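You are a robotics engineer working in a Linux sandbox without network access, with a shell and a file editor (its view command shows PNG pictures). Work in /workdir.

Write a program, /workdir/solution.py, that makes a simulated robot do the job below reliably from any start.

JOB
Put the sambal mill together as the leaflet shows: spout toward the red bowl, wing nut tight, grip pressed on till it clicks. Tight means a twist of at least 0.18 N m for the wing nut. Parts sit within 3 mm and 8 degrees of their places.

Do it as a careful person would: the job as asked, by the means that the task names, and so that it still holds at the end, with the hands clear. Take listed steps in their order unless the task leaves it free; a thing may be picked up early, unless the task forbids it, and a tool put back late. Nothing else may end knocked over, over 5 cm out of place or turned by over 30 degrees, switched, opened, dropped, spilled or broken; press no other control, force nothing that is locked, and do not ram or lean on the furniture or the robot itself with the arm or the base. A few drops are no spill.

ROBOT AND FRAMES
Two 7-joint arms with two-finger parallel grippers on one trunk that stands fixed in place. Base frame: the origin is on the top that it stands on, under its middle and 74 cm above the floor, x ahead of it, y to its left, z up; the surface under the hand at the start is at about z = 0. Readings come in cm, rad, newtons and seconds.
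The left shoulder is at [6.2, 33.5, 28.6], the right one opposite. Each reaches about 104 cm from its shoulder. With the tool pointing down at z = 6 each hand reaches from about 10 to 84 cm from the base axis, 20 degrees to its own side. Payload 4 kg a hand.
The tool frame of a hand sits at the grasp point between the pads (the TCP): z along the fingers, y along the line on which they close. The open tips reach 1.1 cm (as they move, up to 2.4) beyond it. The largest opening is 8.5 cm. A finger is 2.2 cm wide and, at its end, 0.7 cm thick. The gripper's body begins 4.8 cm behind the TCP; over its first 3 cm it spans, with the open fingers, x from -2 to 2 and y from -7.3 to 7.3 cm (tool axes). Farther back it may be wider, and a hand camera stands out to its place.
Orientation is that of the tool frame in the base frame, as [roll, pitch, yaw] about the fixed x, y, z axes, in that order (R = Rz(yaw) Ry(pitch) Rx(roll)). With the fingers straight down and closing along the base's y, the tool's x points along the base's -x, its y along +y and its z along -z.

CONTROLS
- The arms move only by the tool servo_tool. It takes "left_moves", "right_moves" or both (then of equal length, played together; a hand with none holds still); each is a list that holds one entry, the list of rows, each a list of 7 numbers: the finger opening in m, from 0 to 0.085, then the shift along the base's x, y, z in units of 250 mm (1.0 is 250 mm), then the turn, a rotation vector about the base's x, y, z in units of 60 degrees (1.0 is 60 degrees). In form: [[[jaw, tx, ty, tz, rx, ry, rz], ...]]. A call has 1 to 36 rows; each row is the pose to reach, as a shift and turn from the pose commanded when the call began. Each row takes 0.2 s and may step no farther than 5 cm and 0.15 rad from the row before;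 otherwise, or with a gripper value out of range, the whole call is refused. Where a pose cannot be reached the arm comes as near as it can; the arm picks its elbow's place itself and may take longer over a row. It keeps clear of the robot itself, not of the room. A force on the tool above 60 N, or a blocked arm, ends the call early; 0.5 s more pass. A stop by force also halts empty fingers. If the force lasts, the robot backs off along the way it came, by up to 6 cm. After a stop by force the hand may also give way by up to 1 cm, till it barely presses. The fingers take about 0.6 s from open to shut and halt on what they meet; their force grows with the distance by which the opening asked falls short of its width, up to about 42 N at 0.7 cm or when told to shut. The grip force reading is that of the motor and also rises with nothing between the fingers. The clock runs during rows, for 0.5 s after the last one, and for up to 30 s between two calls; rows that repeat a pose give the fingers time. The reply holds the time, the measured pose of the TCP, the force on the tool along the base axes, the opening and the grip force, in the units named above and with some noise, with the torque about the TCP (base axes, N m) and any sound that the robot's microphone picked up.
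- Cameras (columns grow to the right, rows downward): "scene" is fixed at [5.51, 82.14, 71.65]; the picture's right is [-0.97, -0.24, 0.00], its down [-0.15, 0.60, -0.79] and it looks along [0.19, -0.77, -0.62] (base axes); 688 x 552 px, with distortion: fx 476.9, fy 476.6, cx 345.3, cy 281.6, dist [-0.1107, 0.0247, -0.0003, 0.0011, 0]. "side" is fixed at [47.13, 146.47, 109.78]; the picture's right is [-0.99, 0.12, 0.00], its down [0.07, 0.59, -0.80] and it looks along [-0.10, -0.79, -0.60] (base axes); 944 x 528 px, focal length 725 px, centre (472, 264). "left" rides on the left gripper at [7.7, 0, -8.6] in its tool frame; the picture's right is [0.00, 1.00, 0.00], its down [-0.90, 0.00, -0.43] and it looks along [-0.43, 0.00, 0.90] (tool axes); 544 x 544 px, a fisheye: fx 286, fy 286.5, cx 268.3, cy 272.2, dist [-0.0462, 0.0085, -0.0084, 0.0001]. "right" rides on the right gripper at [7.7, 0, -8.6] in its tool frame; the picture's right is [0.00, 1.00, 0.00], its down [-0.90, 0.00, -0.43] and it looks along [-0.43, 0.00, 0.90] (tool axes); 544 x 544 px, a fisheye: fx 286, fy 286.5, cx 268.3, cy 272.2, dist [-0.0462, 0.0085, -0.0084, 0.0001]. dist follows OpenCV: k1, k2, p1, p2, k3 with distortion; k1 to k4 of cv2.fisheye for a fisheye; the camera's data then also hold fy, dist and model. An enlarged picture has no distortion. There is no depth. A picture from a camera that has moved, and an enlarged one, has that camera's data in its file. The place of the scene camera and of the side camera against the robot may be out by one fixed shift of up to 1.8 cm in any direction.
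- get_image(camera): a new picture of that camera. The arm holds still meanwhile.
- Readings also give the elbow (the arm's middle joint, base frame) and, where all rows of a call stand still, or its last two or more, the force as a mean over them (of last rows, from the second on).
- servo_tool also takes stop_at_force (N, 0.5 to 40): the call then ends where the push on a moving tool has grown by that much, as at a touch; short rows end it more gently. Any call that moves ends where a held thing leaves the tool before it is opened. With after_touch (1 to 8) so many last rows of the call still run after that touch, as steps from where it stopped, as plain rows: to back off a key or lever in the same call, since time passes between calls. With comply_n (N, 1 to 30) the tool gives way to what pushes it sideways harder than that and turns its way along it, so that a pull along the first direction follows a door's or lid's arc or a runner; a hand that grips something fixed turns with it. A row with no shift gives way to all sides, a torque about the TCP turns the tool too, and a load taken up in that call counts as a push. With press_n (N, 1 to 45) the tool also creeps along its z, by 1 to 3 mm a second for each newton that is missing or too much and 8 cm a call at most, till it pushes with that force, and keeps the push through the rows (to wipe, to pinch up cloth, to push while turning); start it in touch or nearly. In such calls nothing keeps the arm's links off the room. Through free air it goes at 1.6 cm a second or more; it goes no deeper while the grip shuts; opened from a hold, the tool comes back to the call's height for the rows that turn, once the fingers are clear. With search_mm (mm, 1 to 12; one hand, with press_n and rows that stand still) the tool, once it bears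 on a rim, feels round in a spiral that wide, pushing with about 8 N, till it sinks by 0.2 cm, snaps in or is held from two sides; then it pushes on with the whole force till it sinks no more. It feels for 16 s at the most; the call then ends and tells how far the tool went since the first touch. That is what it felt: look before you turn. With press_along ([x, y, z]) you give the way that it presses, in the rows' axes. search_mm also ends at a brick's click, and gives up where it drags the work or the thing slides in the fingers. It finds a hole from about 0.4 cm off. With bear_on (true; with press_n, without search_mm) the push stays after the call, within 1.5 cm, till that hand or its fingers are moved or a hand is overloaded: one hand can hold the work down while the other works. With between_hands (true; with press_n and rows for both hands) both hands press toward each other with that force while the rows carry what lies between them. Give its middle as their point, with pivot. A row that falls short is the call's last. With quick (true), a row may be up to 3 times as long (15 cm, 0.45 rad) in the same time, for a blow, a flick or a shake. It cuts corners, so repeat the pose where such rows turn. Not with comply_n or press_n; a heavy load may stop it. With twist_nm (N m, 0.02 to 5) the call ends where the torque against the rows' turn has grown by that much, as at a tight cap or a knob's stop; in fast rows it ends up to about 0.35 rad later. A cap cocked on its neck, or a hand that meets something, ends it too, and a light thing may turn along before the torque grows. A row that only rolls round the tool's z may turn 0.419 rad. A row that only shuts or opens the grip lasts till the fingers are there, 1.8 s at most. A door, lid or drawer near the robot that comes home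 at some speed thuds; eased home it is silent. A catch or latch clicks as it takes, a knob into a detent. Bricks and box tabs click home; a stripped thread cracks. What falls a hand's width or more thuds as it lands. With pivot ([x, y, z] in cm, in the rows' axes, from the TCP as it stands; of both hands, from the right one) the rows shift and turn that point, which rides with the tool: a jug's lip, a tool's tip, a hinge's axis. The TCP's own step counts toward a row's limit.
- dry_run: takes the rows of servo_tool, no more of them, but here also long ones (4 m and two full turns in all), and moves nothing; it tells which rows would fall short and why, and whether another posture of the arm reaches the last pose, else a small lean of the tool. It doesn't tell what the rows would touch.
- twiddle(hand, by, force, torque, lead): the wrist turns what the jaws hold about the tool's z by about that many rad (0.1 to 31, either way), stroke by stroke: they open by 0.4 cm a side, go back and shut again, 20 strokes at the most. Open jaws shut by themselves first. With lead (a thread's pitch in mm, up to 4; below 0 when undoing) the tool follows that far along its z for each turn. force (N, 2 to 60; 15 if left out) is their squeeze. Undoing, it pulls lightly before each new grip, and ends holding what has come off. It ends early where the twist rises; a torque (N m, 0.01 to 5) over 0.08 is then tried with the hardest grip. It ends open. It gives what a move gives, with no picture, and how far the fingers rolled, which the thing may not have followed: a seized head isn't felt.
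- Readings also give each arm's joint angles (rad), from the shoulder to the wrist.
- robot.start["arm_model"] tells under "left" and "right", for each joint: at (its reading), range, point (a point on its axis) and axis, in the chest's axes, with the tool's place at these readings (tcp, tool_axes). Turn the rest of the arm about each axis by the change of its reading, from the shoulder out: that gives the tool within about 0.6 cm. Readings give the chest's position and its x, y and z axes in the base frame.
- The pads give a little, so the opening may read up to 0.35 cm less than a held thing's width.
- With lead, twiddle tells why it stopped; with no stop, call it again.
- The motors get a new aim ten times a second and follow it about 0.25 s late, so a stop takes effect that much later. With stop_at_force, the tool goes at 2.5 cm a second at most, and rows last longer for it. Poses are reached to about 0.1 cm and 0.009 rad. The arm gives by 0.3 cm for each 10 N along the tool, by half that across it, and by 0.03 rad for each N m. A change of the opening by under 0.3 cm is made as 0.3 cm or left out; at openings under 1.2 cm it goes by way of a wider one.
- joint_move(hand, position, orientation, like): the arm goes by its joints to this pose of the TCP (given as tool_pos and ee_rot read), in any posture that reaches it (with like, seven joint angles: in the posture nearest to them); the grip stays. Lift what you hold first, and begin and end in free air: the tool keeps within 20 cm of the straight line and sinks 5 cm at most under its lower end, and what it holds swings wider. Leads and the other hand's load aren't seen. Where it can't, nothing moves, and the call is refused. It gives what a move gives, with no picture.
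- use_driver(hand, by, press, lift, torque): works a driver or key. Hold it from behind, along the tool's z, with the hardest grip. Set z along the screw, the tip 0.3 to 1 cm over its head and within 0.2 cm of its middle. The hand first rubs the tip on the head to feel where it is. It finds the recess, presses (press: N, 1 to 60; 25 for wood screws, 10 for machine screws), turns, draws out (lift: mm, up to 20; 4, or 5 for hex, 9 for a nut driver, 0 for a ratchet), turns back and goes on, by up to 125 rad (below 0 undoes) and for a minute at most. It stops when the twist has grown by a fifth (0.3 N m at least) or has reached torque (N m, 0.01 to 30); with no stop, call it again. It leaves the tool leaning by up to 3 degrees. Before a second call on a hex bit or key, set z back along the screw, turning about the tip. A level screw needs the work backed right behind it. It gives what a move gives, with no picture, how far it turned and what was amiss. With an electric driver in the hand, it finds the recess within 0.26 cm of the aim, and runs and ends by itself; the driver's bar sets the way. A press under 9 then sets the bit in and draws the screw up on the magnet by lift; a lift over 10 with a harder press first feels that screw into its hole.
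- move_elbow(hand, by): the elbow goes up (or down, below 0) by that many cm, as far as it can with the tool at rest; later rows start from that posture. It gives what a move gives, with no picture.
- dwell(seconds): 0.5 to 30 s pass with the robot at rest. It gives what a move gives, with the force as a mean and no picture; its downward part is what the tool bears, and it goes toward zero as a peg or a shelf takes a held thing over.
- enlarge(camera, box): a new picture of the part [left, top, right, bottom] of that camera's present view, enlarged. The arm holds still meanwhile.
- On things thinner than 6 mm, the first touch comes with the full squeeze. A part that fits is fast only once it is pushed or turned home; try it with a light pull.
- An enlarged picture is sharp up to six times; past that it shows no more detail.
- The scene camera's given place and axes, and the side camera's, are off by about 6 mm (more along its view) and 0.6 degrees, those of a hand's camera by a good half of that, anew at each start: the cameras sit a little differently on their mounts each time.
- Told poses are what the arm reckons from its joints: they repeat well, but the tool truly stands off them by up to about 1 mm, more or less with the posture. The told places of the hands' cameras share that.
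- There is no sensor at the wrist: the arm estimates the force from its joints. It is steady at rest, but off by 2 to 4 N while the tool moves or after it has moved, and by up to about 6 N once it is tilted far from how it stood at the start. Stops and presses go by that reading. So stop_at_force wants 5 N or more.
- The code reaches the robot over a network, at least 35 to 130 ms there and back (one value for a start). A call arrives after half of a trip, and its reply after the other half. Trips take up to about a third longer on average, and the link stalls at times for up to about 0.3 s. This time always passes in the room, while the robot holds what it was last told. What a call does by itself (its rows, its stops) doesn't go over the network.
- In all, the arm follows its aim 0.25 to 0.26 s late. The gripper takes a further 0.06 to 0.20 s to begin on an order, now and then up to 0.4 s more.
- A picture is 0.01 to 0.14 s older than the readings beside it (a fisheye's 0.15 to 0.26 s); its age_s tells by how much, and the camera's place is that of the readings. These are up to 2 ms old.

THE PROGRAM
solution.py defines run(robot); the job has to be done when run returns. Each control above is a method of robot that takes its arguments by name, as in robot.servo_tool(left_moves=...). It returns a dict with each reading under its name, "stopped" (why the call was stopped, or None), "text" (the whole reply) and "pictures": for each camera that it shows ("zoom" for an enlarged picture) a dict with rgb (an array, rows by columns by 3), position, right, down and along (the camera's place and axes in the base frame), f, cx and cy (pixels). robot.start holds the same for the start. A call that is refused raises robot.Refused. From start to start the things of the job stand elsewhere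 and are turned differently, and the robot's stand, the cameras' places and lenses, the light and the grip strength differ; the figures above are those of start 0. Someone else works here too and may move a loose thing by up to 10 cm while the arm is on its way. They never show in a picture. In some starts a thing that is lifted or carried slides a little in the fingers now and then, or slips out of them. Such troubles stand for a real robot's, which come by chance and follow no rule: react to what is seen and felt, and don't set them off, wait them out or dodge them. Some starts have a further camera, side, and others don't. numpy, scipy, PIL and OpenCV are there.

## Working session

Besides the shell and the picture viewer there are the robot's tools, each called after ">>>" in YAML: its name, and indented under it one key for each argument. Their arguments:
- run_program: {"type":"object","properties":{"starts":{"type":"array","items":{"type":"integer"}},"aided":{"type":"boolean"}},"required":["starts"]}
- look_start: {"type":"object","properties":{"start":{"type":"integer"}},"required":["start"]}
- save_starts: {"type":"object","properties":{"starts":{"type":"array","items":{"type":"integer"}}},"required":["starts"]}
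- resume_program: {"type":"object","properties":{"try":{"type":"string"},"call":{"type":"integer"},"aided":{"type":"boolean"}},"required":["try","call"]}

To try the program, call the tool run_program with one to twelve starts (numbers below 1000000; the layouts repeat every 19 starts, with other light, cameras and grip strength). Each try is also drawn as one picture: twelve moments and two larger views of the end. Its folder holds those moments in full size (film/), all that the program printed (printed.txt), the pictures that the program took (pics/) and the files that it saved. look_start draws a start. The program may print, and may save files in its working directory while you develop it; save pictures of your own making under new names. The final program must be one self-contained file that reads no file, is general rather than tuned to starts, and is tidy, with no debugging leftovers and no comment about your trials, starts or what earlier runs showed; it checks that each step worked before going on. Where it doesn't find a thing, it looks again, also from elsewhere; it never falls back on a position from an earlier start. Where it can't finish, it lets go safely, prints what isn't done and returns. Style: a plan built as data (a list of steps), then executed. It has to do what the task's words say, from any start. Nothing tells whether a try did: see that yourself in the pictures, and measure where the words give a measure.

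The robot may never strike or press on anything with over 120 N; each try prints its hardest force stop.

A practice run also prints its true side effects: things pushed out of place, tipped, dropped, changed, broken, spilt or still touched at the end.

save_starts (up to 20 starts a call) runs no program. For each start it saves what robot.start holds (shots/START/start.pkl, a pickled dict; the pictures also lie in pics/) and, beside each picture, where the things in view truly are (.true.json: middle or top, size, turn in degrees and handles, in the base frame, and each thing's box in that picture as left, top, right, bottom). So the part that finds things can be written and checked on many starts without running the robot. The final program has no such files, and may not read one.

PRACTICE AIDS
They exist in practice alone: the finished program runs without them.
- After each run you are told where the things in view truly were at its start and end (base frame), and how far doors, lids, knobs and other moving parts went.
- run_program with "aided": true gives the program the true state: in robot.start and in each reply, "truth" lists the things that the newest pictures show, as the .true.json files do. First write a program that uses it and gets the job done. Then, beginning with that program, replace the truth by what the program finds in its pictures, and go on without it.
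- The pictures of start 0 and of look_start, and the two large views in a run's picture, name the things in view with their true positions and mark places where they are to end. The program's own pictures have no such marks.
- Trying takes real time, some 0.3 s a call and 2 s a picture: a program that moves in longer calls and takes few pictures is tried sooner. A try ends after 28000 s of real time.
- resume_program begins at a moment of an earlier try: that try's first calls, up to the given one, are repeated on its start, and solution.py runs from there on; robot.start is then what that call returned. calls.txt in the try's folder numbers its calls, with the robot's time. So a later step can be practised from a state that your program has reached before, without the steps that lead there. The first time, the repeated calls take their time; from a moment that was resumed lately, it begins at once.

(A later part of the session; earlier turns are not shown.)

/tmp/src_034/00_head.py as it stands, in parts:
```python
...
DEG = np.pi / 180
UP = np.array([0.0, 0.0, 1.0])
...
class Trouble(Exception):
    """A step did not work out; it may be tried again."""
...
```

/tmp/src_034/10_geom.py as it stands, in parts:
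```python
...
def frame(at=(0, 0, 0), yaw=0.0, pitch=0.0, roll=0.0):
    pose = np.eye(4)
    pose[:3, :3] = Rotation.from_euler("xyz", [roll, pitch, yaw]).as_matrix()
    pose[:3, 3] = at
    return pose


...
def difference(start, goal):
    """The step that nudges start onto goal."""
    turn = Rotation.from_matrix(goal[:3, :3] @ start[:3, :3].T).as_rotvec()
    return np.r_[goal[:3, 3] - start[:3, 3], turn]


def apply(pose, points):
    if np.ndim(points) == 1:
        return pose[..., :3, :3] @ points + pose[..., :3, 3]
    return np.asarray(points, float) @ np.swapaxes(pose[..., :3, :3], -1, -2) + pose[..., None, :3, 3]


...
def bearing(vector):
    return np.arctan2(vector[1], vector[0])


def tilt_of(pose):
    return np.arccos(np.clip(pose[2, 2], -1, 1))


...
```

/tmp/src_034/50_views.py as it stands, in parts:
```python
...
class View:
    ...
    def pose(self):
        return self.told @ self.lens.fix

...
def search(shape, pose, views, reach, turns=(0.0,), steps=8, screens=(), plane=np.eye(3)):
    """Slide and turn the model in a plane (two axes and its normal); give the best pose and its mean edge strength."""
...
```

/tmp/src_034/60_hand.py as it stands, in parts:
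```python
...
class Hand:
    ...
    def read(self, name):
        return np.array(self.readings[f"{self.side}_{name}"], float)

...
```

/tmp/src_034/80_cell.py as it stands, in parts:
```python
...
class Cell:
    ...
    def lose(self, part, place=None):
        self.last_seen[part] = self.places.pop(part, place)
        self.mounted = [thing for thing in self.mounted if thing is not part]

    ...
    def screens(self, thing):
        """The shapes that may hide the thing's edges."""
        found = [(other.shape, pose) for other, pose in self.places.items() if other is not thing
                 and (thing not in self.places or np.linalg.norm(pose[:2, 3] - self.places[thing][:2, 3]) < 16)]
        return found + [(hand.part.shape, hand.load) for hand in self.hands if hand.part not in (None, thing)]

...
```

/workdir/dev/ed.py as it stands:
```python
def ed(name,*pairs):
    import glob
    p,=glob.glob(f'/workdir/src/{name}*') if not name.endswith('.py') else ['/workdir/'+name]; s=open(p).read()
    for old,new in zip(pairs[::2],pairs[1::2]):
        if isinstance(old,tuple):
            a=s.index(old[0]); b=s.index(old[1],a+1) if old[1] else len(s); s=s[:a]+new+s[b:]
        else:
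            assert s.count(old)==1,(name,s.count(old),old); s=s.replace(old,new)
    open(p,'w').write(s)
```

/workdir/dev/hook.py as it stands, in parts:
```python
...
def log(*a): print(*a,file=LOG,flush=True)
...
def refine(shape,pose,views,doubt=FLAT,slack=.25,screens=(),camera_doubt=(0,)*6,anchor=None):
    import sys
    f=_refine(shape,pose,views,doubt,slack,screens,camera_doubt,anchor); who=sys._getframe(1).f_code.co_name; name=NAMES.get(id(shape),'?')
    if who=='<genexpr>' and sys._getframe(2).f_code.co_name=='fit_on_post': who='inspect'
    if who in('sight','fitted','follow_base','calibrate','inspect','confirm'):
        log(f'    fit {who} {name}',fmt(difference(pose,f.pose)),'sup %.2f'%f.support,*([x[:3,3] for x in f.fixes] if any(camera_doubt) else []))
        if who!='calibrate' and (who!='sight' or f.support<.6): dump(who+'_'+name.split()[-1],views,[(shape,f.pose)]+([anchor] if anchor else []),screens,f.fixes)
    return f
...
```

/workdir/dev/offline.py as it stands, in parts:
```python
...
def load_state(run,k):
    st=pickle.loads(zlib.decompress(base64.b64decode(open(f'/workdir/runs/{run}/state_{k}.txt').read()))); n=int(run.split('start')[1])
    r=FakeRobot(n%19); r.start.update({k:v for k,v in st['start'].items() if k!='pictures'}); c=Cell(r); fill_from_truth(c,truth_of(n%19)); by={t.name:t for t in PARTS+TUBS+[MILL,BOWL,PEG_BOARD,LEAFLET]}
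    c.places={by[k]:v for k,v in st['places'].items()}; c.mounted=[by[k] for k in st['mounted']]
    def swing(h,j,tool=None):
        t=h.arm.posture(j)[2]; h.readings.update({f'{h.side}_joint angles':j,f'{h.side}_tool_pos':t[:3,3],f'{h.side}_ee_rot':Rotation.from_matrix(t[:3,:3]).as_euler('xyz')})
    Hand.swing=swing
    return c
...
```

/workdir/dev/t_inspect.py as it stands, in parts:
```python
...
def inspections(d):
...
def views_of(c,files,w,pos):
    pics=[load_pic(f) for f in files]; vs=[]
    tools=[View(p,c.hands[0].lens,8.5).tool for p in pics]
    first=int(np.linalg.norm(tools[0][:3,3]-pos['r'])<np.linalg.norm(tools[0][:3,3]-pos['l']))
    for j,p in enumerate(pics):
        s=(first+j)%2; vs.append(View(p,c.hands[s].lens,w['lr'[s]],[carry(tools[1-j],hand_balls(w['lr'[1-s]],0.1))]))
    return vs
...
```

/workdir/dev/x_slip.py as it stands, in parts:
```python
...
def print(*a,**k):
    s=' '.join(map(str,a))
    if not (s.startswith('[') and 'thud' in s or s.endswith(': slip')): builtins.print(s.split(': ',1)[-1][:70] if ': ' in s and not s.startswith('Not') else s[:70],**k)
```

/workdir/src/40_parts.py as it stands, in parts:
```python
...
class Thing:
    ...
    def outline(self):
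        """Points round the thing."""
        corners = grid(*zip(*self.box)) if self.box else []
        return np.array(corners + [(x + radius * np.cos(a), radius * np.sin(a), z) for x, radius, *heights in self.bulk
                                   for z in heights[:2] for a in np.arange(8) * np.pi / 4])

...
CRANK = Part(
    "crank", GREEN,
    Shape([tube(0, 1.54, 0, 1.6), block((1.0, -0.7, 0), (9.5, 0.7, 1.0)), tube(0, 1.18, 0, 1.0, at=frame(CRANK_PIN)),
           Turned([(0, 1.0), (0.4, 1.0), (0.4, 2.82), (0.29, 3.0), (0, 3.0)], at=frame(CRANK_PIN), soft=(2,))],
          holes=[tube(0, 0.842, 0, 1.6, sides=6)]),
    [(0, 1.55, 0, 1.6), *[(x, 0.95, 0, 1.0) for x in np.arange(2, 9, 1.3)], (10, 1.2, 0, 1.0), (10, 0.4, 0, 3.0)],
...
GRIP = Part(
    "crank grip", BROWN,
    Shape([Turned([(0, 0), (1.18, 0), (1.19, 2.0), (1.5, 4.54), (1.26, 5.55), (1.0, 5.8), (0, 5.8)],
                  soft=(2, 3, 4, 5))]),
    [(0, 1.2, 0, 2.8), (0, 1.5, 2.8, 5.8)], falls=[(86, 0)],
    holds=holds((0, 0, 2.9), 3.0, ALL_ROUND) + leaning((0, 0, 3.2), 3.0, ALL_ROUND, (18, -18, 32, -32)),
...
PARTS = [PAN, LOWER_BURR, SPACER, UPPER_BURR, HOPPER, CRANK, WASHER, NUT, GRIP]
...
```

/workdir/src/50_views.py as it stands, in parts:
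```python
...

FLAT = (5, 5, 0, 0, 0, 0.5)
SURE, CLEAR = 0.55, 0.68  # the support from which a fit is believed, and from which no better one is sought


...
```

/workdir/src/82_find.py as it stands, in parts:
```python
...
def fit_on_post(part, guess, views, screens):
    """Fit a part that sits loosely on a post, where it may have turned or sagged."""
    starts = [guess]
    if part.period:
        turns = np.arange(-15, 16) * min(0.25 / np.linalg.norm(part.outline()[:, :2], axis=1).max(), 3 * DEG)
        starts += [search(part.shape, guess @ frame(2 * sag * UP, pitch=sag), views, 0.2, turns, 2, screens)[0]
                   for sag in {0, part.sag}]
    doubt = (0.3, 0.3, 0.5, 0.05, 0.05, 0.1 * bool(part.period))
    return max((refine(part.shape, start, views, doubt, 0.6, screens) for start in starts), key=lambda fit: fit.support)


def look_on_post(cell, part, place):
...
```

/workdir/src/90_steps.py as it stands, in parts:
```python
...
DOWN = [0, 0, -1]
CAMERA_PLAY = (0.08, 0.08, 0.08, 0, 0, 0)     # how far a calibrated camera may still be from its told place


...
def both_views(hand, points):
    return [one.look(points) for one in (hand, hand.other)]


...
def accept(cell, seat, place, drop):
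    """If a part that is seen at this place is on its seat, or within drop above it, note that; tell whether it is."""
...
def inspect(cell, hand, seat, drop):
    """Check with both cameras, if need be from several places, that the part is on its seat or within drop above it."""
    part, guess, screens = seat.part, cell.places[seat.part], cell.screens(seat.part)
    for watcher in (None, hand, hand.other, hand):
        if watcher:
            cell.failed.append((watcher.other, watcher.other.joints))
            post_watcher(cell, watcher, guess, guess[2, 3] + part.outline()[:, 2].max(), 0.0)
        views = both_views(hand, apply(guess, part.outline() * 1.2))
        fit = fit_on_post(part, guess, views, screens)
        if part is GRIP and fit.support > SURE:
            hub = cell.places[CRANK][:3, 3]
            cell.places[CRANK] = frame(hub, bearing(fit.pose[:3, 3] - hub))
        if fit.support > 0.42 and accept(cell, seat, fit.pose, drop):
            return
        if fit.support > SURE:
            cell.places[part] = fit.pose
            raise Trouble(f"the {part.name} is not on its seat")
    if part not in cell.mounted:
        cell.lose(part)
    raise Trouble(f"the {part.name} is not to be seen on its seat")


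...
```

```bash
cd /workdir; for d in runs/035_*; do echo $d; grep -E "ONPOST" $d/log.txt | cut -c1-120; grep -E "fit inspect" $d/log.txt | awk '{k=$3 $4; if($3=="crank" && $4 ~ /^\[/) k="crank"; s[k]=s[k] " " $NF} END{for(k in s) printf "%s:%s; ", k, s[k]; print ""}'; done; grep -B14 -A10 "not properly" runs/035_start1021/log.txt | cut -c1-170
```

```text
runs/035_start1018
  ONPOST spouted pan [23.89 -2.11  5.34] yaw 90 tilt 0 sup 0.80 proof 0.80 35s
  ONPOST lower burr [23.98 -1.92  5.74] yaw 0 tilt 0 sup 0.85 proof 0.85 1s
  ONPOST brass spacer [23.96 -1.91  8.55] yaw 0 tilt 0 sup 0.83 proof 0.83 0s
  ONPOST upper burr [23.89 -1.86  9.13] yaw 30 tilt 0 sup 0.74 proof 0.74 2s
  ONPOST hopper [23.99 -1.91 10.72] yaw 0 tilt 0 sup 0.95 proof 0.95 1s
  ONPOST crank [24.   -2.04 16.88] yaw -89 tilt 5 sup 0.60 proof 0.60 66s
  ONPOST nylon washer [23.86 -2.02 18.61] yaw 0 tilt 0 sup 0.74 proof 0.74 1s
  ONPOST crank grip [ 23.54 -11.86  18.1 ] yaw 0 tilt 0 sup 0.98 proof 0.98 0s
spoutedpan: 0.48 0.51; nylonwasher: 0.73; wingnut: 0.44 0.66; brassspacer: 0.87; crankgrip: 0.75 0.84; hopper[-0.03: 0.63; crank: 0.58 0.58 0.57; upperburr: 0.66 0.66; lowerburr: 0.74; 
runs/035_start1019
  ONPOST spouted pan [24.12  3.    5.37] yaw 89 tilt 0 sup 0.78 proof 0.78 51s
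  ONPOST lower burr [24.    2.98  5.77] yaw 0 tilt 0 sup 0.83 proof 0.83 1s
  ONPOST brass spacer [23.95  3.03  8.61] yaw 0 tilt 0 sup 0.84 proof 0.84 1s
  ONPOST upper burr [24.05  3.06  9.23] yaw 30 tilt 0 sup 0.77 proof 0.77 3s
  ONPOST hopper [23.96  2.98 10.68] yaw 0 tilt 0 sup 0.97 proof 0.97 1s
  ONPOST crank [23.99  2.95 17.01] yaw -90 tilt 5 sup 0.66 proof 0.66 38s
  ONPOST nylon washer [24.07  3.04 18.62] yaw 0 tilt 0 sup 0.72 proof 0.72 0s
  ONPOST crank grip [23.34 -6.87 18.17] yaw 0 tilt 0 sup 0.95 proof 0.95 0s
spoutedpan: 0.57 0.57; nylonwasher: 0.92; wingnut: 0.51 0.81; brassspacer: 0.91; crankgrip: 0.88 0.86; crank: 0.82 0.84 0.84; hopper[-0.05: 0.65; upperburr: 0.64 0.63; lowerburr: 0.91; 
runs/035_start1021
  ONPOST spouted pan [15.55  2.71  5.35] yaw 45 tilt 0 sup 0.80 proof 0.80 45s
  ONPOST lower burr [15.59  2.8   5.83] yaw 0 tilt 0 sup 0.83 proof 0.83 1s
  ONPOST brass spacer [15.61  2.74  8.61] yaw 0 tilt 0 sup 0.82 proof 0.82 0s
  ONPOST upper burr [15.63  2.71  9.19] yaw 53 tilt 0 sup 0.75 proof 0.75 2s
  ONPOST hopper [15.53  2.71 10.73] yaw 0 tilt 0 sup 0.94 proof 0.94 1s
  ONPOST crank [15.59  2.77 17.06] yaw -128 tilt 5 sup 0.82 proof 0.71 68s
  ONPOST nylon washer [15.73  2.67 18.63] yaw 0 tilt 0 sup 0.74 proof 0.74 1s
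  ONPOST crank grip [ 9.11 -4.76 18.14] yaw 0 tilt 0 sup 0.99 proof 0.99 0s
spoutedpan: 0.61 0.61; nylonwasher: 0.94; wingnut: 0.50 0.48; brassspacer: 0.68; hopper[-0.02: 0.87; crankgrip: 0.91 0.67; crank: 0.39 0.75 0.75; upperburr: 0.59 0.59; lowerburr: 0.73; 
runs/035_start1024
  ONPOST spouted pan [24.03 -1.98  5.33] yaw 91 tilt 0 sup 0.78 proof 0.78 60s
  ONPOST lower burr [23.96 -2.    5.71] yaw 0 tilt 0 sup 0.86 proof 0.86 2s
  ONPOST brass spacer [23.85 -2.    8.57] yaw 0 tilt 0 sup 0.87 proof 0.87 1s
  ONPOST upper burr [24.02 -1.95  9.19] yaw 30 tilt 0 sup 0.78 proof 0.78 4s
  ONPOST hopper [23.98 -1.93 10.69] yaw 0 tilt 0 sup 0.93 proof 0.93 1s
  ONPOST crank [24.04 -2.03 16.98] yaw -89 tilt 5 sup 0.78 proof 0.78 39s
  ONPOST nylon washer [23.99 -2.02 18.62] yaw 0 tilt 0 sup 0.73 proof 0.73 0s
  ONPOST crank grip [ 23.54 -11.95  18.18] yaw 0 tilt 0 sup 0.99 proof 0.99 0s
hopper[0.03: 0.73; spoutedpan: 0.71 0.71; nylonwasher: 0.93; wingnut: 0.47 0.67; brassspacer: 0.63; crankgrip: 0.79 0.94; crank: 0.69 0.69 0.69; upperburr: 0.66 0.66; lowerburr: 0.69; 
[69 194s] r joint  [  9.86 -31.95  42.55]  F [-1.8  0.7 -0.4] Mz 0.1 w 8.51 
[70 196s] r joint  [ 29.22 -26.78  42.51]  F [-1.5  0.9 -1.4] Mz 0.1 w 8.51 
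[71 198s] l servo  [34.99 46.49 42.55]  F [0.  0.2 1.7] Mz -0.09 w 1.86 
[72 206s] l joint  [32.39 -5.65 11.75]  F [-0.7  3.1  2.7] Mz 0.08 w 1.86 
    fit sight spouted pan [ 0.04 -0.03 -0.04] [ 0.  0. -0.] sup 0.82
[75 210s] l servo {'stop_at_force': 9.0} [31.61 -4.87  8.4 ]  F [0.7 0.4 1.3] Mz 0.06 w 1.86 
    fit sight spouted pan [ 0.03 -0.03 -0.  ] [ 0.   0.  -0.1] sup 0.83
[77 212s] l servo {'stop_at_force': 9.0} [30.84 -4.31  5.6 ]  F [-3.2  2.7  2.1] Mz 0.05 w 1.86 
    fit sight spouted pan [-0.01 -0.04  0.02] [ 0.  0. -0.] sup 0.78
[79 214s] l servo {'stop_at_force': 9.0} [30.33 -3.76  3.22]  F [-2.5  0.   1.1] Mz 0.03 w 1.86 
    fit sight spouted pan [-0.02  0.04  0.01] [ 0.  0. -0.] sup 0.81
[81 216s] l servo  [30.31 -3.84  3.26]  F [-1.6  2.5  1.3] Mz 0.13 w 0.27 
[82 217s] l servo  [30.29 -3.82  5.25] z=1.96 F [-1.6  2.5 -1.8] Mz 0.0 w 0.27 
[83 218s] l servo  [30.28 -3.79 11.34] z=8.06 F [-1.3  3.4  0.4] Mz 0.08 w 0.0 stopped in row 4 (left hand): the held thing left the tool; the commanded pose is now the m
  TROUBLE the spouted pan is not properly in the fingers
[84 220s] l servo  [30.26 -3.8  11.31]  F [0.6 3.4 1.5] Mz 0.05 w 1.22 
[85 222s] l servo  [32.46 -5.74 19.89]  F [-1.6  2.  -1.3] Mz -0.17 w 1.22 
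== pan on the boss, spout toward the bowl rss 266 cpu 61
[86 222s] r joint  [ 29.16 -26.8   42.53]  F [-1.5  1.2 -1.6] Mz 0.09 w 8.51 
[87 232s] l joint  [43.73 -5.24 36.65]  F [-0.1  2.1 -0.4] Mz -0.02 w 1.22 
[91 239s] r joint  [ 29.16 -26.81  42.53]  F [-1.7  1.2 -1.6] Mz 0.09 w 8.51 
[92 243s] l joint  [38.19 16.22 19.21]  F [ 0.5 -0.1  3.2] Mz -0.09 w 1.22 
 IDENT spouted pan [32.  2.] 566 | spout74 lower30 upper30 hoppe51 spout78 hoppe22 | spouted pan err 0.22,1 25s
[95 266s] r joint  [ 29.16 -26.81  42.53]  F [-1.6  1.2 -1.5] Mz 0.1 w 8.51 
[96 267s] l servo  [38.2  16.23 19.19]  F [0.6 0.2 3.5] Mz -0.12 w 1.86 
```

```bash
cd /workdir; python - <<'E'
exec(open('/workdir/dev/ed.py').read())
ed('82','''        turns = np.arange(-15, 16) * min(0.25 / np.linalg.norm(part.outline()[:, :2], axis=1).max(), 3 * DEG)
''','''        radius = np.linalg.norm(part.outline()[:, :2], axis=1).max()
        turns = np.arange(-15, 16) * min(0.25 / radius, part.period / 30)
''')
E
(python dev/t_inspect.py 035 "wing nut" "spouted pan" > /tmp/o1 2>&1;python dev/t_inspect.py 031 "wing nut" >> /tmp/o1 2>&1) &  python dev/t_inspect.py 033 "wing nut" "upper burr" > /tmp/o2 2>&1; wait; cut -c1-260 /tmp/o1 /tmp/o2; ls runs/035_start1021/ov*nut* runs/035_start1018/ov*inspect_pan*
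```

```text
035_start1018 pan 0.48->0.48 [-0.08  0.06  0.08] tilt1 turn0 13s | pan 0.51->0.48 [-0.08  0.06  0.08] tilt1 turn0 12s | nut 0.44->0.65 [ 0.01  0.05 -0.01] tilt0 turn-0 3s | nut 0.66->0.65 [ 0.01  0.05 -0.01] tilt0 turn-0 4s
035_start1019 pan 0.57->0.57 [ 0.01  0.01 -0.05] tilt1 turn-0 12s | pan 0.57->0.57 [ 0.01  0.01 -0.05] tilt1 turn-0 12s | nut 0.51->0.81 [ 0.   -0.05  0.05] tilt0 turn-0 4s | nut 0.81->0.81 [ 0.   -0.05  0.05] tilt0 turn-0 4s
035_start1021 pan 0.61->0.62 [-0.01  0.08 -0.18] tilt3 turn-1 9s | pan 0.61->0.62 [-0.01  0.08 -0.18] tilt3 turn-1 9s | nut 0.5->0.66 [0.06 0.   0.06] tilt0 turn7 4s | nut 0.48->0.66 [0.06 0.   0.06] tilt0 turn7 4s
035_start1024 pan 0.71->0.72 [ 0.12  0.12 -0.07] tilt1 turn-0 10s | pan 0.71->0.72 [ 0.12  0.12 -0.07] tilt1 turn-0 10s | nut 0.47->0.68 [ 0.   -0.02 -0.07] tilt0 turn-0 4s | nut 0.67->0.68 [ 0.   -0.02 -0.07] tilt0 turn-0 4s
031_start68 nut 0.8->0.80 [ 0.   -0.03 -0.06] tilt0 turn0 3s
031_start69 nut 0.72->0.73 [ 0.06  0.08 -0.03] tilt0 turn0 3s
031_start71 nut 0.69->0.69 [-0.03 -0.01  0.04] tilt1 turn-0 3s
031_start75 nut 0.8->0.81 [-0.    0.05  0.04] tilt1 turn-0 4s
031_start79 nut 0.8->0.80 [ 0.02 -0.01 -0.03] tilt1 turn-0 4s
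031_start81 nut 0.68->0.67 [-0.03 -0.04 -0.15] tilt0 turn0 4s
031_start82 nut 0.68->0.67 [-0.1   0.1  -0.05] tilt1 turn-0 5s
031_start83 nut 0.8->0.80 [0.03 0.02 0.01] tilt1 turn-0 4s
031_start85 nut 0.71->0.71 [ 0.11 -0.    0.01] tilt0 turn0 4s
031_start87 nut 0.65->0.66 [-0.   -0.03 -0.12] tilt1 turn-0 4s
031_start89 nut 0.49->0.49 [ 0.23  0.04 -0.03] tilt7 turn0 3s
031_start91 nut 0.79->0.79 [-0.06 -0.07 -0.05] tilt1 turn-0 3s
033_start100 burr 0.77->0.77 [0.09 0.07 0.04] tilt0 turn-0 7s | nut 0.73->0.71 [-0.01 -0.14 -0.13] tilt1 turn0 4s
033_start102 burr 0.77->0.77 [-0.03  0.05  0.03] tilt0 turn0 7s | nut 0.81->0.81 [ 0.   -0.05  0.03] tilt0 turn0 4s
033_start103 burr 0.79->0.79 [-0.04 -0.02 -0.05] tilt0 turn-0 7s | nut 0.62->0.62 [-0.07 -0.05 -0.13] tilt1 turn-0 3s
033_start105 burr 0.51->0.51 [ 0.09 -0.02  0.01] tilt0 turn0 6s | nut 0.64->0.64 [-0.05 -0.06 -0.01] tilt1 turn-0 4s
033_start106 burr 0.64->0.65 [-0.   -0.07 -0.02] tilt0 turn0 7s | nut 0.69->0.69 [-0.02 -0.01  0.14] tilt0 turn0 4s
033_start108 burr 0.81->0.81 [0.01 0.05 0.05] tilt0 turn0 6s | nut 0.83->0.83 [ 0.02  0.04 -0.05] tilt0 turn-0 3s
033_start110 burr 0.66->0.66 [0.05 0.11 0.08] tilt1 turn0 6s | nut 0.63->0.62 [-0.04 -0.01 -0.12] tilt0 turn0 4s
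033_start111 burr 0.8->0.80 [-0.02  0.01  0.01] tilt0 turn-0 7s | nut 0.76->0.76 [-0.02 -0.04 -0.06] tilt1 turn-0 4s
033_start113 burr 0.83->0.82 [-0.04  0.    0.01] tilt0 turn0 7s | nut 0.82->0.82 [-0.01  0.03  0.03] tilt1 turn0 4s
033_start96 burr 0.63->0.64 [-0.03  0.08  0.07] tilt0 turn-0 6s | nut 0.69->0.69 [0.08 0.06 0.04] tilt0 turn-0 3s
033_start97 burr 0.64->0.64 [-0.06 -0.04  0.  ] tilt1 turn0 6s | nut 0.71->0.71 [ 0.04 -0.03  0.  ] tilt1 turn-0 4s
033_start98 burr 0.73->0.73 [ 0.01 -0.12 -0.06] tilt0 turn-0 8s | nut 0.82->0.82 [-0.02 -0.08 -0.08] tilt0 turn0 5s
runs/035_start1018/ov103_inspect_pan.jpg
runs/035_start1021/ov057_ident_nut.jpg
runs/035_start1021/ov412_fitted_nut.jpg
runs/035_start1021/ov415_fitted_nut.jpg
runs/035_start1021/ov518_inspect_nut.jpg
```

```bash
cd /workdir; python - <<'E'
exec(open('/workdir/dev/ed.py').read())
ed('82','''    doubt = (0.3, 0.3, 0.5, 0.05, 0.05, 0.1 * bool(part.period))
    return max((refine(part.shape, start, views, doubt, 0.6, screens) for start in starts), key=lambda fit: fit.support)
''','''    doubt = (0.3, 0.3, 0.5, 0.05, 0.05, 0.1 * bool(part.period))
    return max((refine(part.shape, start, views, doubt, 0.6, screens, CAMERA_PLAY) for start in starts),
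               key=lambda fit: fit.support)
''')
ed('90','''CAMERA_PLAY = (0.08, 0.08, 0.08, 0, 0, 0)     # how far a calibrated camera may still be from its told place
''','')
ed('50','''FLAT = (5, 5, 0, 0, 0, 0.5)
SURE, CLEAR = 0.55, 0.68  # the support from which a fit is believed, and from which no better one is sought
''','''FLAT = (5, 5, 0, 0, 0, 0.5)                   # the doubt about a thing that stands on the table
CAMERA_PLAY = (0.08, 0.08, 0.08, 0, 0, 0)     # how far a calibrated camera may still be from its told place
SURE, CLEAR = 0.55, 0.68                      # the support at which a fit is believed, and no better one is sought
''')
E
cat > dev/t_insp2.py <<'E'
exec(open('/workdir/dev/t_inspect.py').read().split("if __name__")[0])
import collections
res=collections.defaultdict(list)
for d in sorted(sum([glob.glob('/workdir/runs/'+a+'*') for a in sys.argv[1:]],[])):
    run=os.path.basename(d); seen=set()
    for name,sup,k,files,w,pos in inspections(d):
        if (name,k) in seen: continue
        seen.add((name,k))
        c=load_state(run,k); st=pickle.loads(zlib.decompress(base64.b64decode(open(f'{d}/state_{k}.txt').read())))
        for h,f in zip(c.hands,st['fix']): h.lens.fix=f
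        part=next(p for p in PARTS if p.name==name); guess=c.places[part]; v=views_of(c,files,w,pos); row=[]
        for play in ((0,)*6,CAMERA_PLAY):
            fit=max((refine(part.shape,guess@frame(2*s*UP,pitch=s),v,(0.3,0.3,0.5,0.05,0.05,0.1*bool(part.period)),0.6,c.screens(part),play) for s in {0,part.sag}),key=lambda f:f.support)
            e=difference(guess,fit.pose); row+=[fit.support,np.hypot(*e[:2]),abs(e[2]),tilt_of(fit.pose)/DEG]
        res[name].append(row)
for k,v in res.items():
    v=np.array(v); print(f'{k:13s}',len(v),'sup min',v[:,[0,4]].min(0),'med',np.median(v[:,[0,4]],0),'xy max',v[:,[1,5]].max(0),'z max',v[:,[2,6]].max(0),'tilt',v[:,[3,7]].max(0))
E
python dev/t_insp2.py 035 031 > /tmp/o1 2>&1 &  python dev/t_insp2.py 033 > /tmp/o2 2>&1; wait; cat /tmp/o1 /tmp/o2
```

```text
spouted pan   16 sup min [0.48 0.8 ] med [0.75 0.82] xy max [0.2  0.16] z max [0.18 0.17] tilt [2.89 0.41]
lower burr    16 sup min [0.64 0.87] med [0.81 0.9 ] xy max [0.22 0.19] z max [0.14 0.07] tilt [0.29 0.25]
brass spacer  16 sup min [0.64 0.81] med [0.83 0.87] xy max [0.2  0.15] z max [0.12 0.1 ] tilt [8.56 8.3 ]
upper burr    16 sup min [0.56 0.76] med [0.77 0.82] xy max [0.18 0.12] z max [0.19 0.07] tilt [0.88 0.27]
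hopper        16 sup min [0.64 0.86] med [0.81 0.88] xy max [0.2 0.2] z max [0.09 0.09] tilt [0.94 0.32]
crank         16 sup min [0.58 0.7 ] med [0.76 0.78] xy max [0.17 0.23] z max [0.26 0.23] tilt [5.1  5.23]
nylon washer  16 sup min [0.72 0.81] med [0.86 0.94] xy max [0.2  0.18] z max [0.28 0.14] tilt [6.15 5.12]
wing nut      16 sup min [0.49 0.79] med [0.7  0.82] xy max [0.26 0.15] z max [0.15 0.1 ] tilt [8.67 0.67]
crank grip    32 sup min [0.67 0.89] med [0.9  0.95] xy max [0.14 0.15] z max [0.14 0.1 ] tilt [1.71 0.56]
spouted pan   12 sup min [0.63 0.78] med [0.75 0.82] xy max [0.14 0.16] z max [0.13 0.11] tilt [0.87 0.3 ]
lower burr    12 sup min [0.63 0.87] med [0.73 0.89] xy max [0.17 0.12] z max [0.1  0.07] tilt [0.78 0.3 ]
brass spacer  12 sup min [0.52 0.81] med [0.87 0.89] xy max [0.22 0.1 ] z max [0.17 0.09] tilt [11.99  8.13]
upper burr    12 sup min [0.5  0.77] med [0.75 0.81] xy max [0.12 0.14] z max [0.08 0.07] tilt [0.69 0.32]
hopper        12 sup min [0.59 0.86] med [0.86 0.87] xy max [0.12 0.11] z max [0.09 0.08] tilt [0.61 0.29]
crank         12 sup min [0.64 0.74] med [0.77 0.79] xy max [0.24 0.21] z max [0.21 0.2 ] tilt [5.05 5.06]
nylon washer  12 sup min [0.7  0.84] med [0.87 0.95] xy max [0.16 0.14] z max [0.19 0.11] tilt [5.81 4.75]
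wing nut      12 sup min [0.62 0.79] med [0.71 0.8 ] xy max [0.14 0.19] z max [0.14 0.12] tilt [0.76 0.69]
crank grip    24 sup min [0.61 0.91] med [0.89 0.95] xy max [0.14 0.19] z max [0.05 0.21] tilt [1.92 1.36]
```

```bash
cd /workdir; python - <<'E'
exec(open('/workdir/dev/ed.py').read())
ed('90',('''        views = both_views(hand, apply(guess, part.outline() * 1.2))''','''    if part not in cell.mounted:
        cell.lose(part)'''),'''        fit = fit_on_post(part, guess, both_views(hand, apply(guess, part.outline() * 1.2)), screens)
        if fit.support > SURE:
            if part is GRIP:
                hub = cell.places[CRANK][:3, 3]
                cell.places[CRANK] = frame(hub, bearing(fit.pose[:3, 3] - hub))
            if accept(cell, seat, fit.pose, drop):
                return
            cell.places[part] = fit.pose
            raise Trouble(f"the {part.name} is not on its seat")
''')
E
sed -n '/^def accept/,/^def leave/p' src/90*; sed -n '/^def fit_on_post/,/^def find/p' src/82*; cat src/*.py | awk 'length>120'; diff -r /tmp/src_034 src | grep -c '^[<>]'
```

```text
def accept(cell, seat, place, drop):
    """If a part that is seen at this place is on its seat, or within drop above it, note that; tell whether it is."""
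    part, goal = seat.part, cell.places[seat.base] @ seat.place
    turn = wrap(yaw_of(place) - yaw_of(goal), part.period or 2 * np.pi)
    if not is_seated(place, goal, drop + 0.15) or part is PAN and abs(turn) > 6 * DEG:
        return False
    cell.places[part] = goal @ frame(np.clip(place[2, 3] - goal[2, 3], 0, drop) * UP, turn)
    return True


def inspect(cell, hand, seat, drop):
    """Check with both cameras, if need be from several places, that the part is on its seat or within drop above it."""
    part, guess, screens = seat.part, cell.places[seat.part], cell.screens(seat.part)
    for watcher in (None, hand, hand.other, hand):
        if watcher:
            cell.failed.append((watcher.other, watcher.other.joints))
            post_watcher(cell, watcher, guess, guess[2, 3] + part.outline()[:, 2].max(), 0.0)
        fit = fit_on_post(part, guess, both_views(hand, apply(guess, part.outline() * 1.2)), screens)
        if fit.support > SURE:
            if part is GRIP:
                hub = cell.places[CRANK][:3, 3]
                cell.places[CRANK] = frame(hub, bearing(fit.pose[:3, 3] - hub))
            if accept(cell, seat, fit.pose, drop):
                return
            cell.places[part] = fit.pose
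            raise Trouble(f"the {part.name} is not on its seat")
    if part not in cell.mounted:
        cell.lose(part)
    raise Trouble(f"the {part.name} is not to be seen on its seat")


def leave(cell, hand, seat, goal):
def fit_on_post(part, guess, views, screens):
    """Fit a part that sits loosely on a post, where it may have turned or sagged."""
    starts = [guess]
    if part.period:
        radius = np.linalg.norm(part.outline()[:, :2], axis=1).max()
        turns = np.arange(-15, 16) * min(0.25 / radius, part.period / 30)
        starts += [search(part.shape, guess @ frame(2 * sag * UP, pitch=sag), views, 0.2, turns, 2, screens)[0]
                   for sag in {0, part.sag}]
    doubt = (0.3, 0.3, 0.5, 0.05, 0.05, 0.1 * bool(part.period))
    return max((refine(part.shape, start, views, doubt, 0.6, screens, CAMERA_PLAY) for start in starts),
               key=lambda fit: fit.support)


def look_on_post(cell, part, place):
    """See whether a part that was lost over a post has come to rest on it."""
    post = min(cell.posts(), key=lambda post: np.linalg.norm(post[:2] - place[:2, 3]))
    heights = (2,) if post[2] > 1 else (7, 11, 15, 19)
    rests = [frame(post + height * UP, pitch=sag) for height in heights for sag in {0, part.sag}]
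    points = np.vstack([apply(frame(post + height * UP, turn), part.outline())
                        for height in heights for turn in AROUND[::3]])
    for hand in cell.hands:
        cell.make_room(hand)
        tools = viewpoints(points.mean(axis=0), AROUND, (35, 50), (34, 44), [0])
        cell.take_view(hand, tools, np.zeros(len(tools)))
        fit = match(part, rests, 2.0, [hand.look(points)], cell.screens(part), threaded=True)
        if fit.support > SURE:
            cell.places[part] = shifted(fit.pose, (post - fit.pose[:3, 3]) * (1, 1, 0))
            return


def find(cell, part):
81
```

```bash
cd /workdir; python - <<'E'
import re,glob,collections,numpy as np
by=collections.defaultdict(list)
for d in sorted(glob.glob('runs/028_*')+glob.glob('runs/03[0135]_*')):
    L=open(d+'/log.txt').read()
    cal=re.findall(r'fit calibrate .*? sup (\S+)',L)
    for s in cal[2::3]: by['calibrate'].append((float(s),d[5:]))
    for m in re.finditer(r'fit (follow_base|sight) (.*?) \[(.*?)\] \[(.*?)\] sup (\S+)',L):
        by[m.group(1)+' '+m.group(2)].append((float(m.group(5)),d[5:]))
    for m in re.finditer(r'IDENT (.*?) \[.*?\| (.*?) \| (.*)',L):
        if 'err' in m.group(3) or 'tilt' in m.group(3):
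            by['ident '+m.group(1)].append((max(int(re.search(r'\d+',w).group()) for w in m.group(2).split()[:4 if m.group(1)!='peg board' else 1])/100,d[5:]))
for k,v in sorted(by.items()):
    s=np.array([x[0] for x in v]); print(f'{k:28s}',len(v),'p5 %.2f med %.2f'%(np.percentile(s,5),np.median(s)), *[f'{x[0]}@{x[1].replace("_start",".")}' for x in sorted(v)[:4]])
E
```

```text
calibrate                    98 p5 0.75 med 0.78 0.72@035.1021 0.73@030.70 0.74@030.80 0.74@033.102
follow_base crank            50 p5 0.50 med 0.66 0.43@033.105 0.49@033.96 0.5@031.85 0.5@031.91
follow_base upper burr       70 p5 0.67 med 0.75 0.66@028.28 0.66@033.111 0.67@031.79 0.67@035.1021
ident brass spacer           4 p5 0.86 med 0.91 0.85@033.110 0.89@033.110 0.92@033.110 0.93@033.110
ident chilli tub             49 p5 0.59 med 0.62 0.59@031.89 0.59@033.105 0.59@033.110 0.59@035.1019
ident crank                  55 p5 0.68 med 0.77 0.64@033.100 0.67@028.62 0.68@028.54 0.68@033.102
ident crank grip             52 p5 0.86 med 0.96 0.82@033.103 0.84@033.105 0.85@031.91 0.86@033.113
ident hopper                 49 p5 0.92 med 0.95 0.86@035.1021 0.92@028.28 0.92@028.54 0.92@028.65
ident lower burr             17 p5 0.81 med 0.85 0.81@030.74 0.81@033.102 0.82@031.81 0.82@035.1018
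ident nylon washer           2 p5 0.45 med 0.67 0.42@033.97 0.92@033.97
ident peg board              55 p5 0.70 med 0.92 0.48@030.67 0.67@035.1018 0.69@030.68 0.71@028.24
ident red bowl               49 p5 0.75 med 0.80 0.74@030.71 0.74@035.1018 0.75@028.66 0.76@030.70
ident shallot tub            49 p5 0.75 med 0.90 0.6@028.66 0.7@028.28 0.75@030.80 0.76@028.1
ident spouted pan            56 p5 0.72 med 0.79 0.7@030.71 0.71@028.64 0.72@028.1 0.72@033.111
ident upper burr             96 p5 0.78 med 0.85 0.58@033.97 0.75@033.97 0.77@028.59 0.77@035.1024
ident wing nut               58 p5 0.71 med 0.80 0.59@033.113 0.66@033.106 0.68@031.87 0.72@030.75
sight brass spacer           212 p5 0.95 med 0.98 0.9@030.74 0.92@030.76 0.92@033.102 0.93@033.103
sight crank                  256 p5 0.64 med 0.78 0.14@028.1 0.37@028.54 0.56@031.91 0.58@033.110
sight crank grip             212 p5 0.88 med 0.97 0.35@031.91 0.54@030.72 0.69@033.110 0.71@031.91
sight hopper                 196 p5 0.82 med 0.86 0.78@033.102 0.78@033.103 0.79@028.28 0.79@035.1018
sight lower burr             231 p5 0.85 med 0.93 0.08@035.1018 0.12@030.76 0.79@030.68 0.81@035.1018
sight nylon washer           217 p5 0.94 med 0.97 0.01@033.97 0.86@033.100 0.92@030.76 0.92@031.81
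sight spouted pan            219 p5 0.72 med 0.82 0.05@033.98 0.11@030.71 0.15@035.1024 0.69@030.70
sight upper burr             231 p5 0.77 med 0.84 0.0@035.1019 0.01@028.65 0.09@031.85 0.69@030.68
sight wing nut               332 p5 0.79 med 0.84 0.0@028.63 0.01@030.69 0.71@033.97 0.75@028.54
```

```bash
cd /workdir; cat src/*.py > solution.py; cp -r src /tmp/src_036; python -c "
import solution; print(len(solution.PLAN))"; grep -cE "truth|imwrite|pickle|DEV|FORCED" solution.py
```

```text
12
0
```

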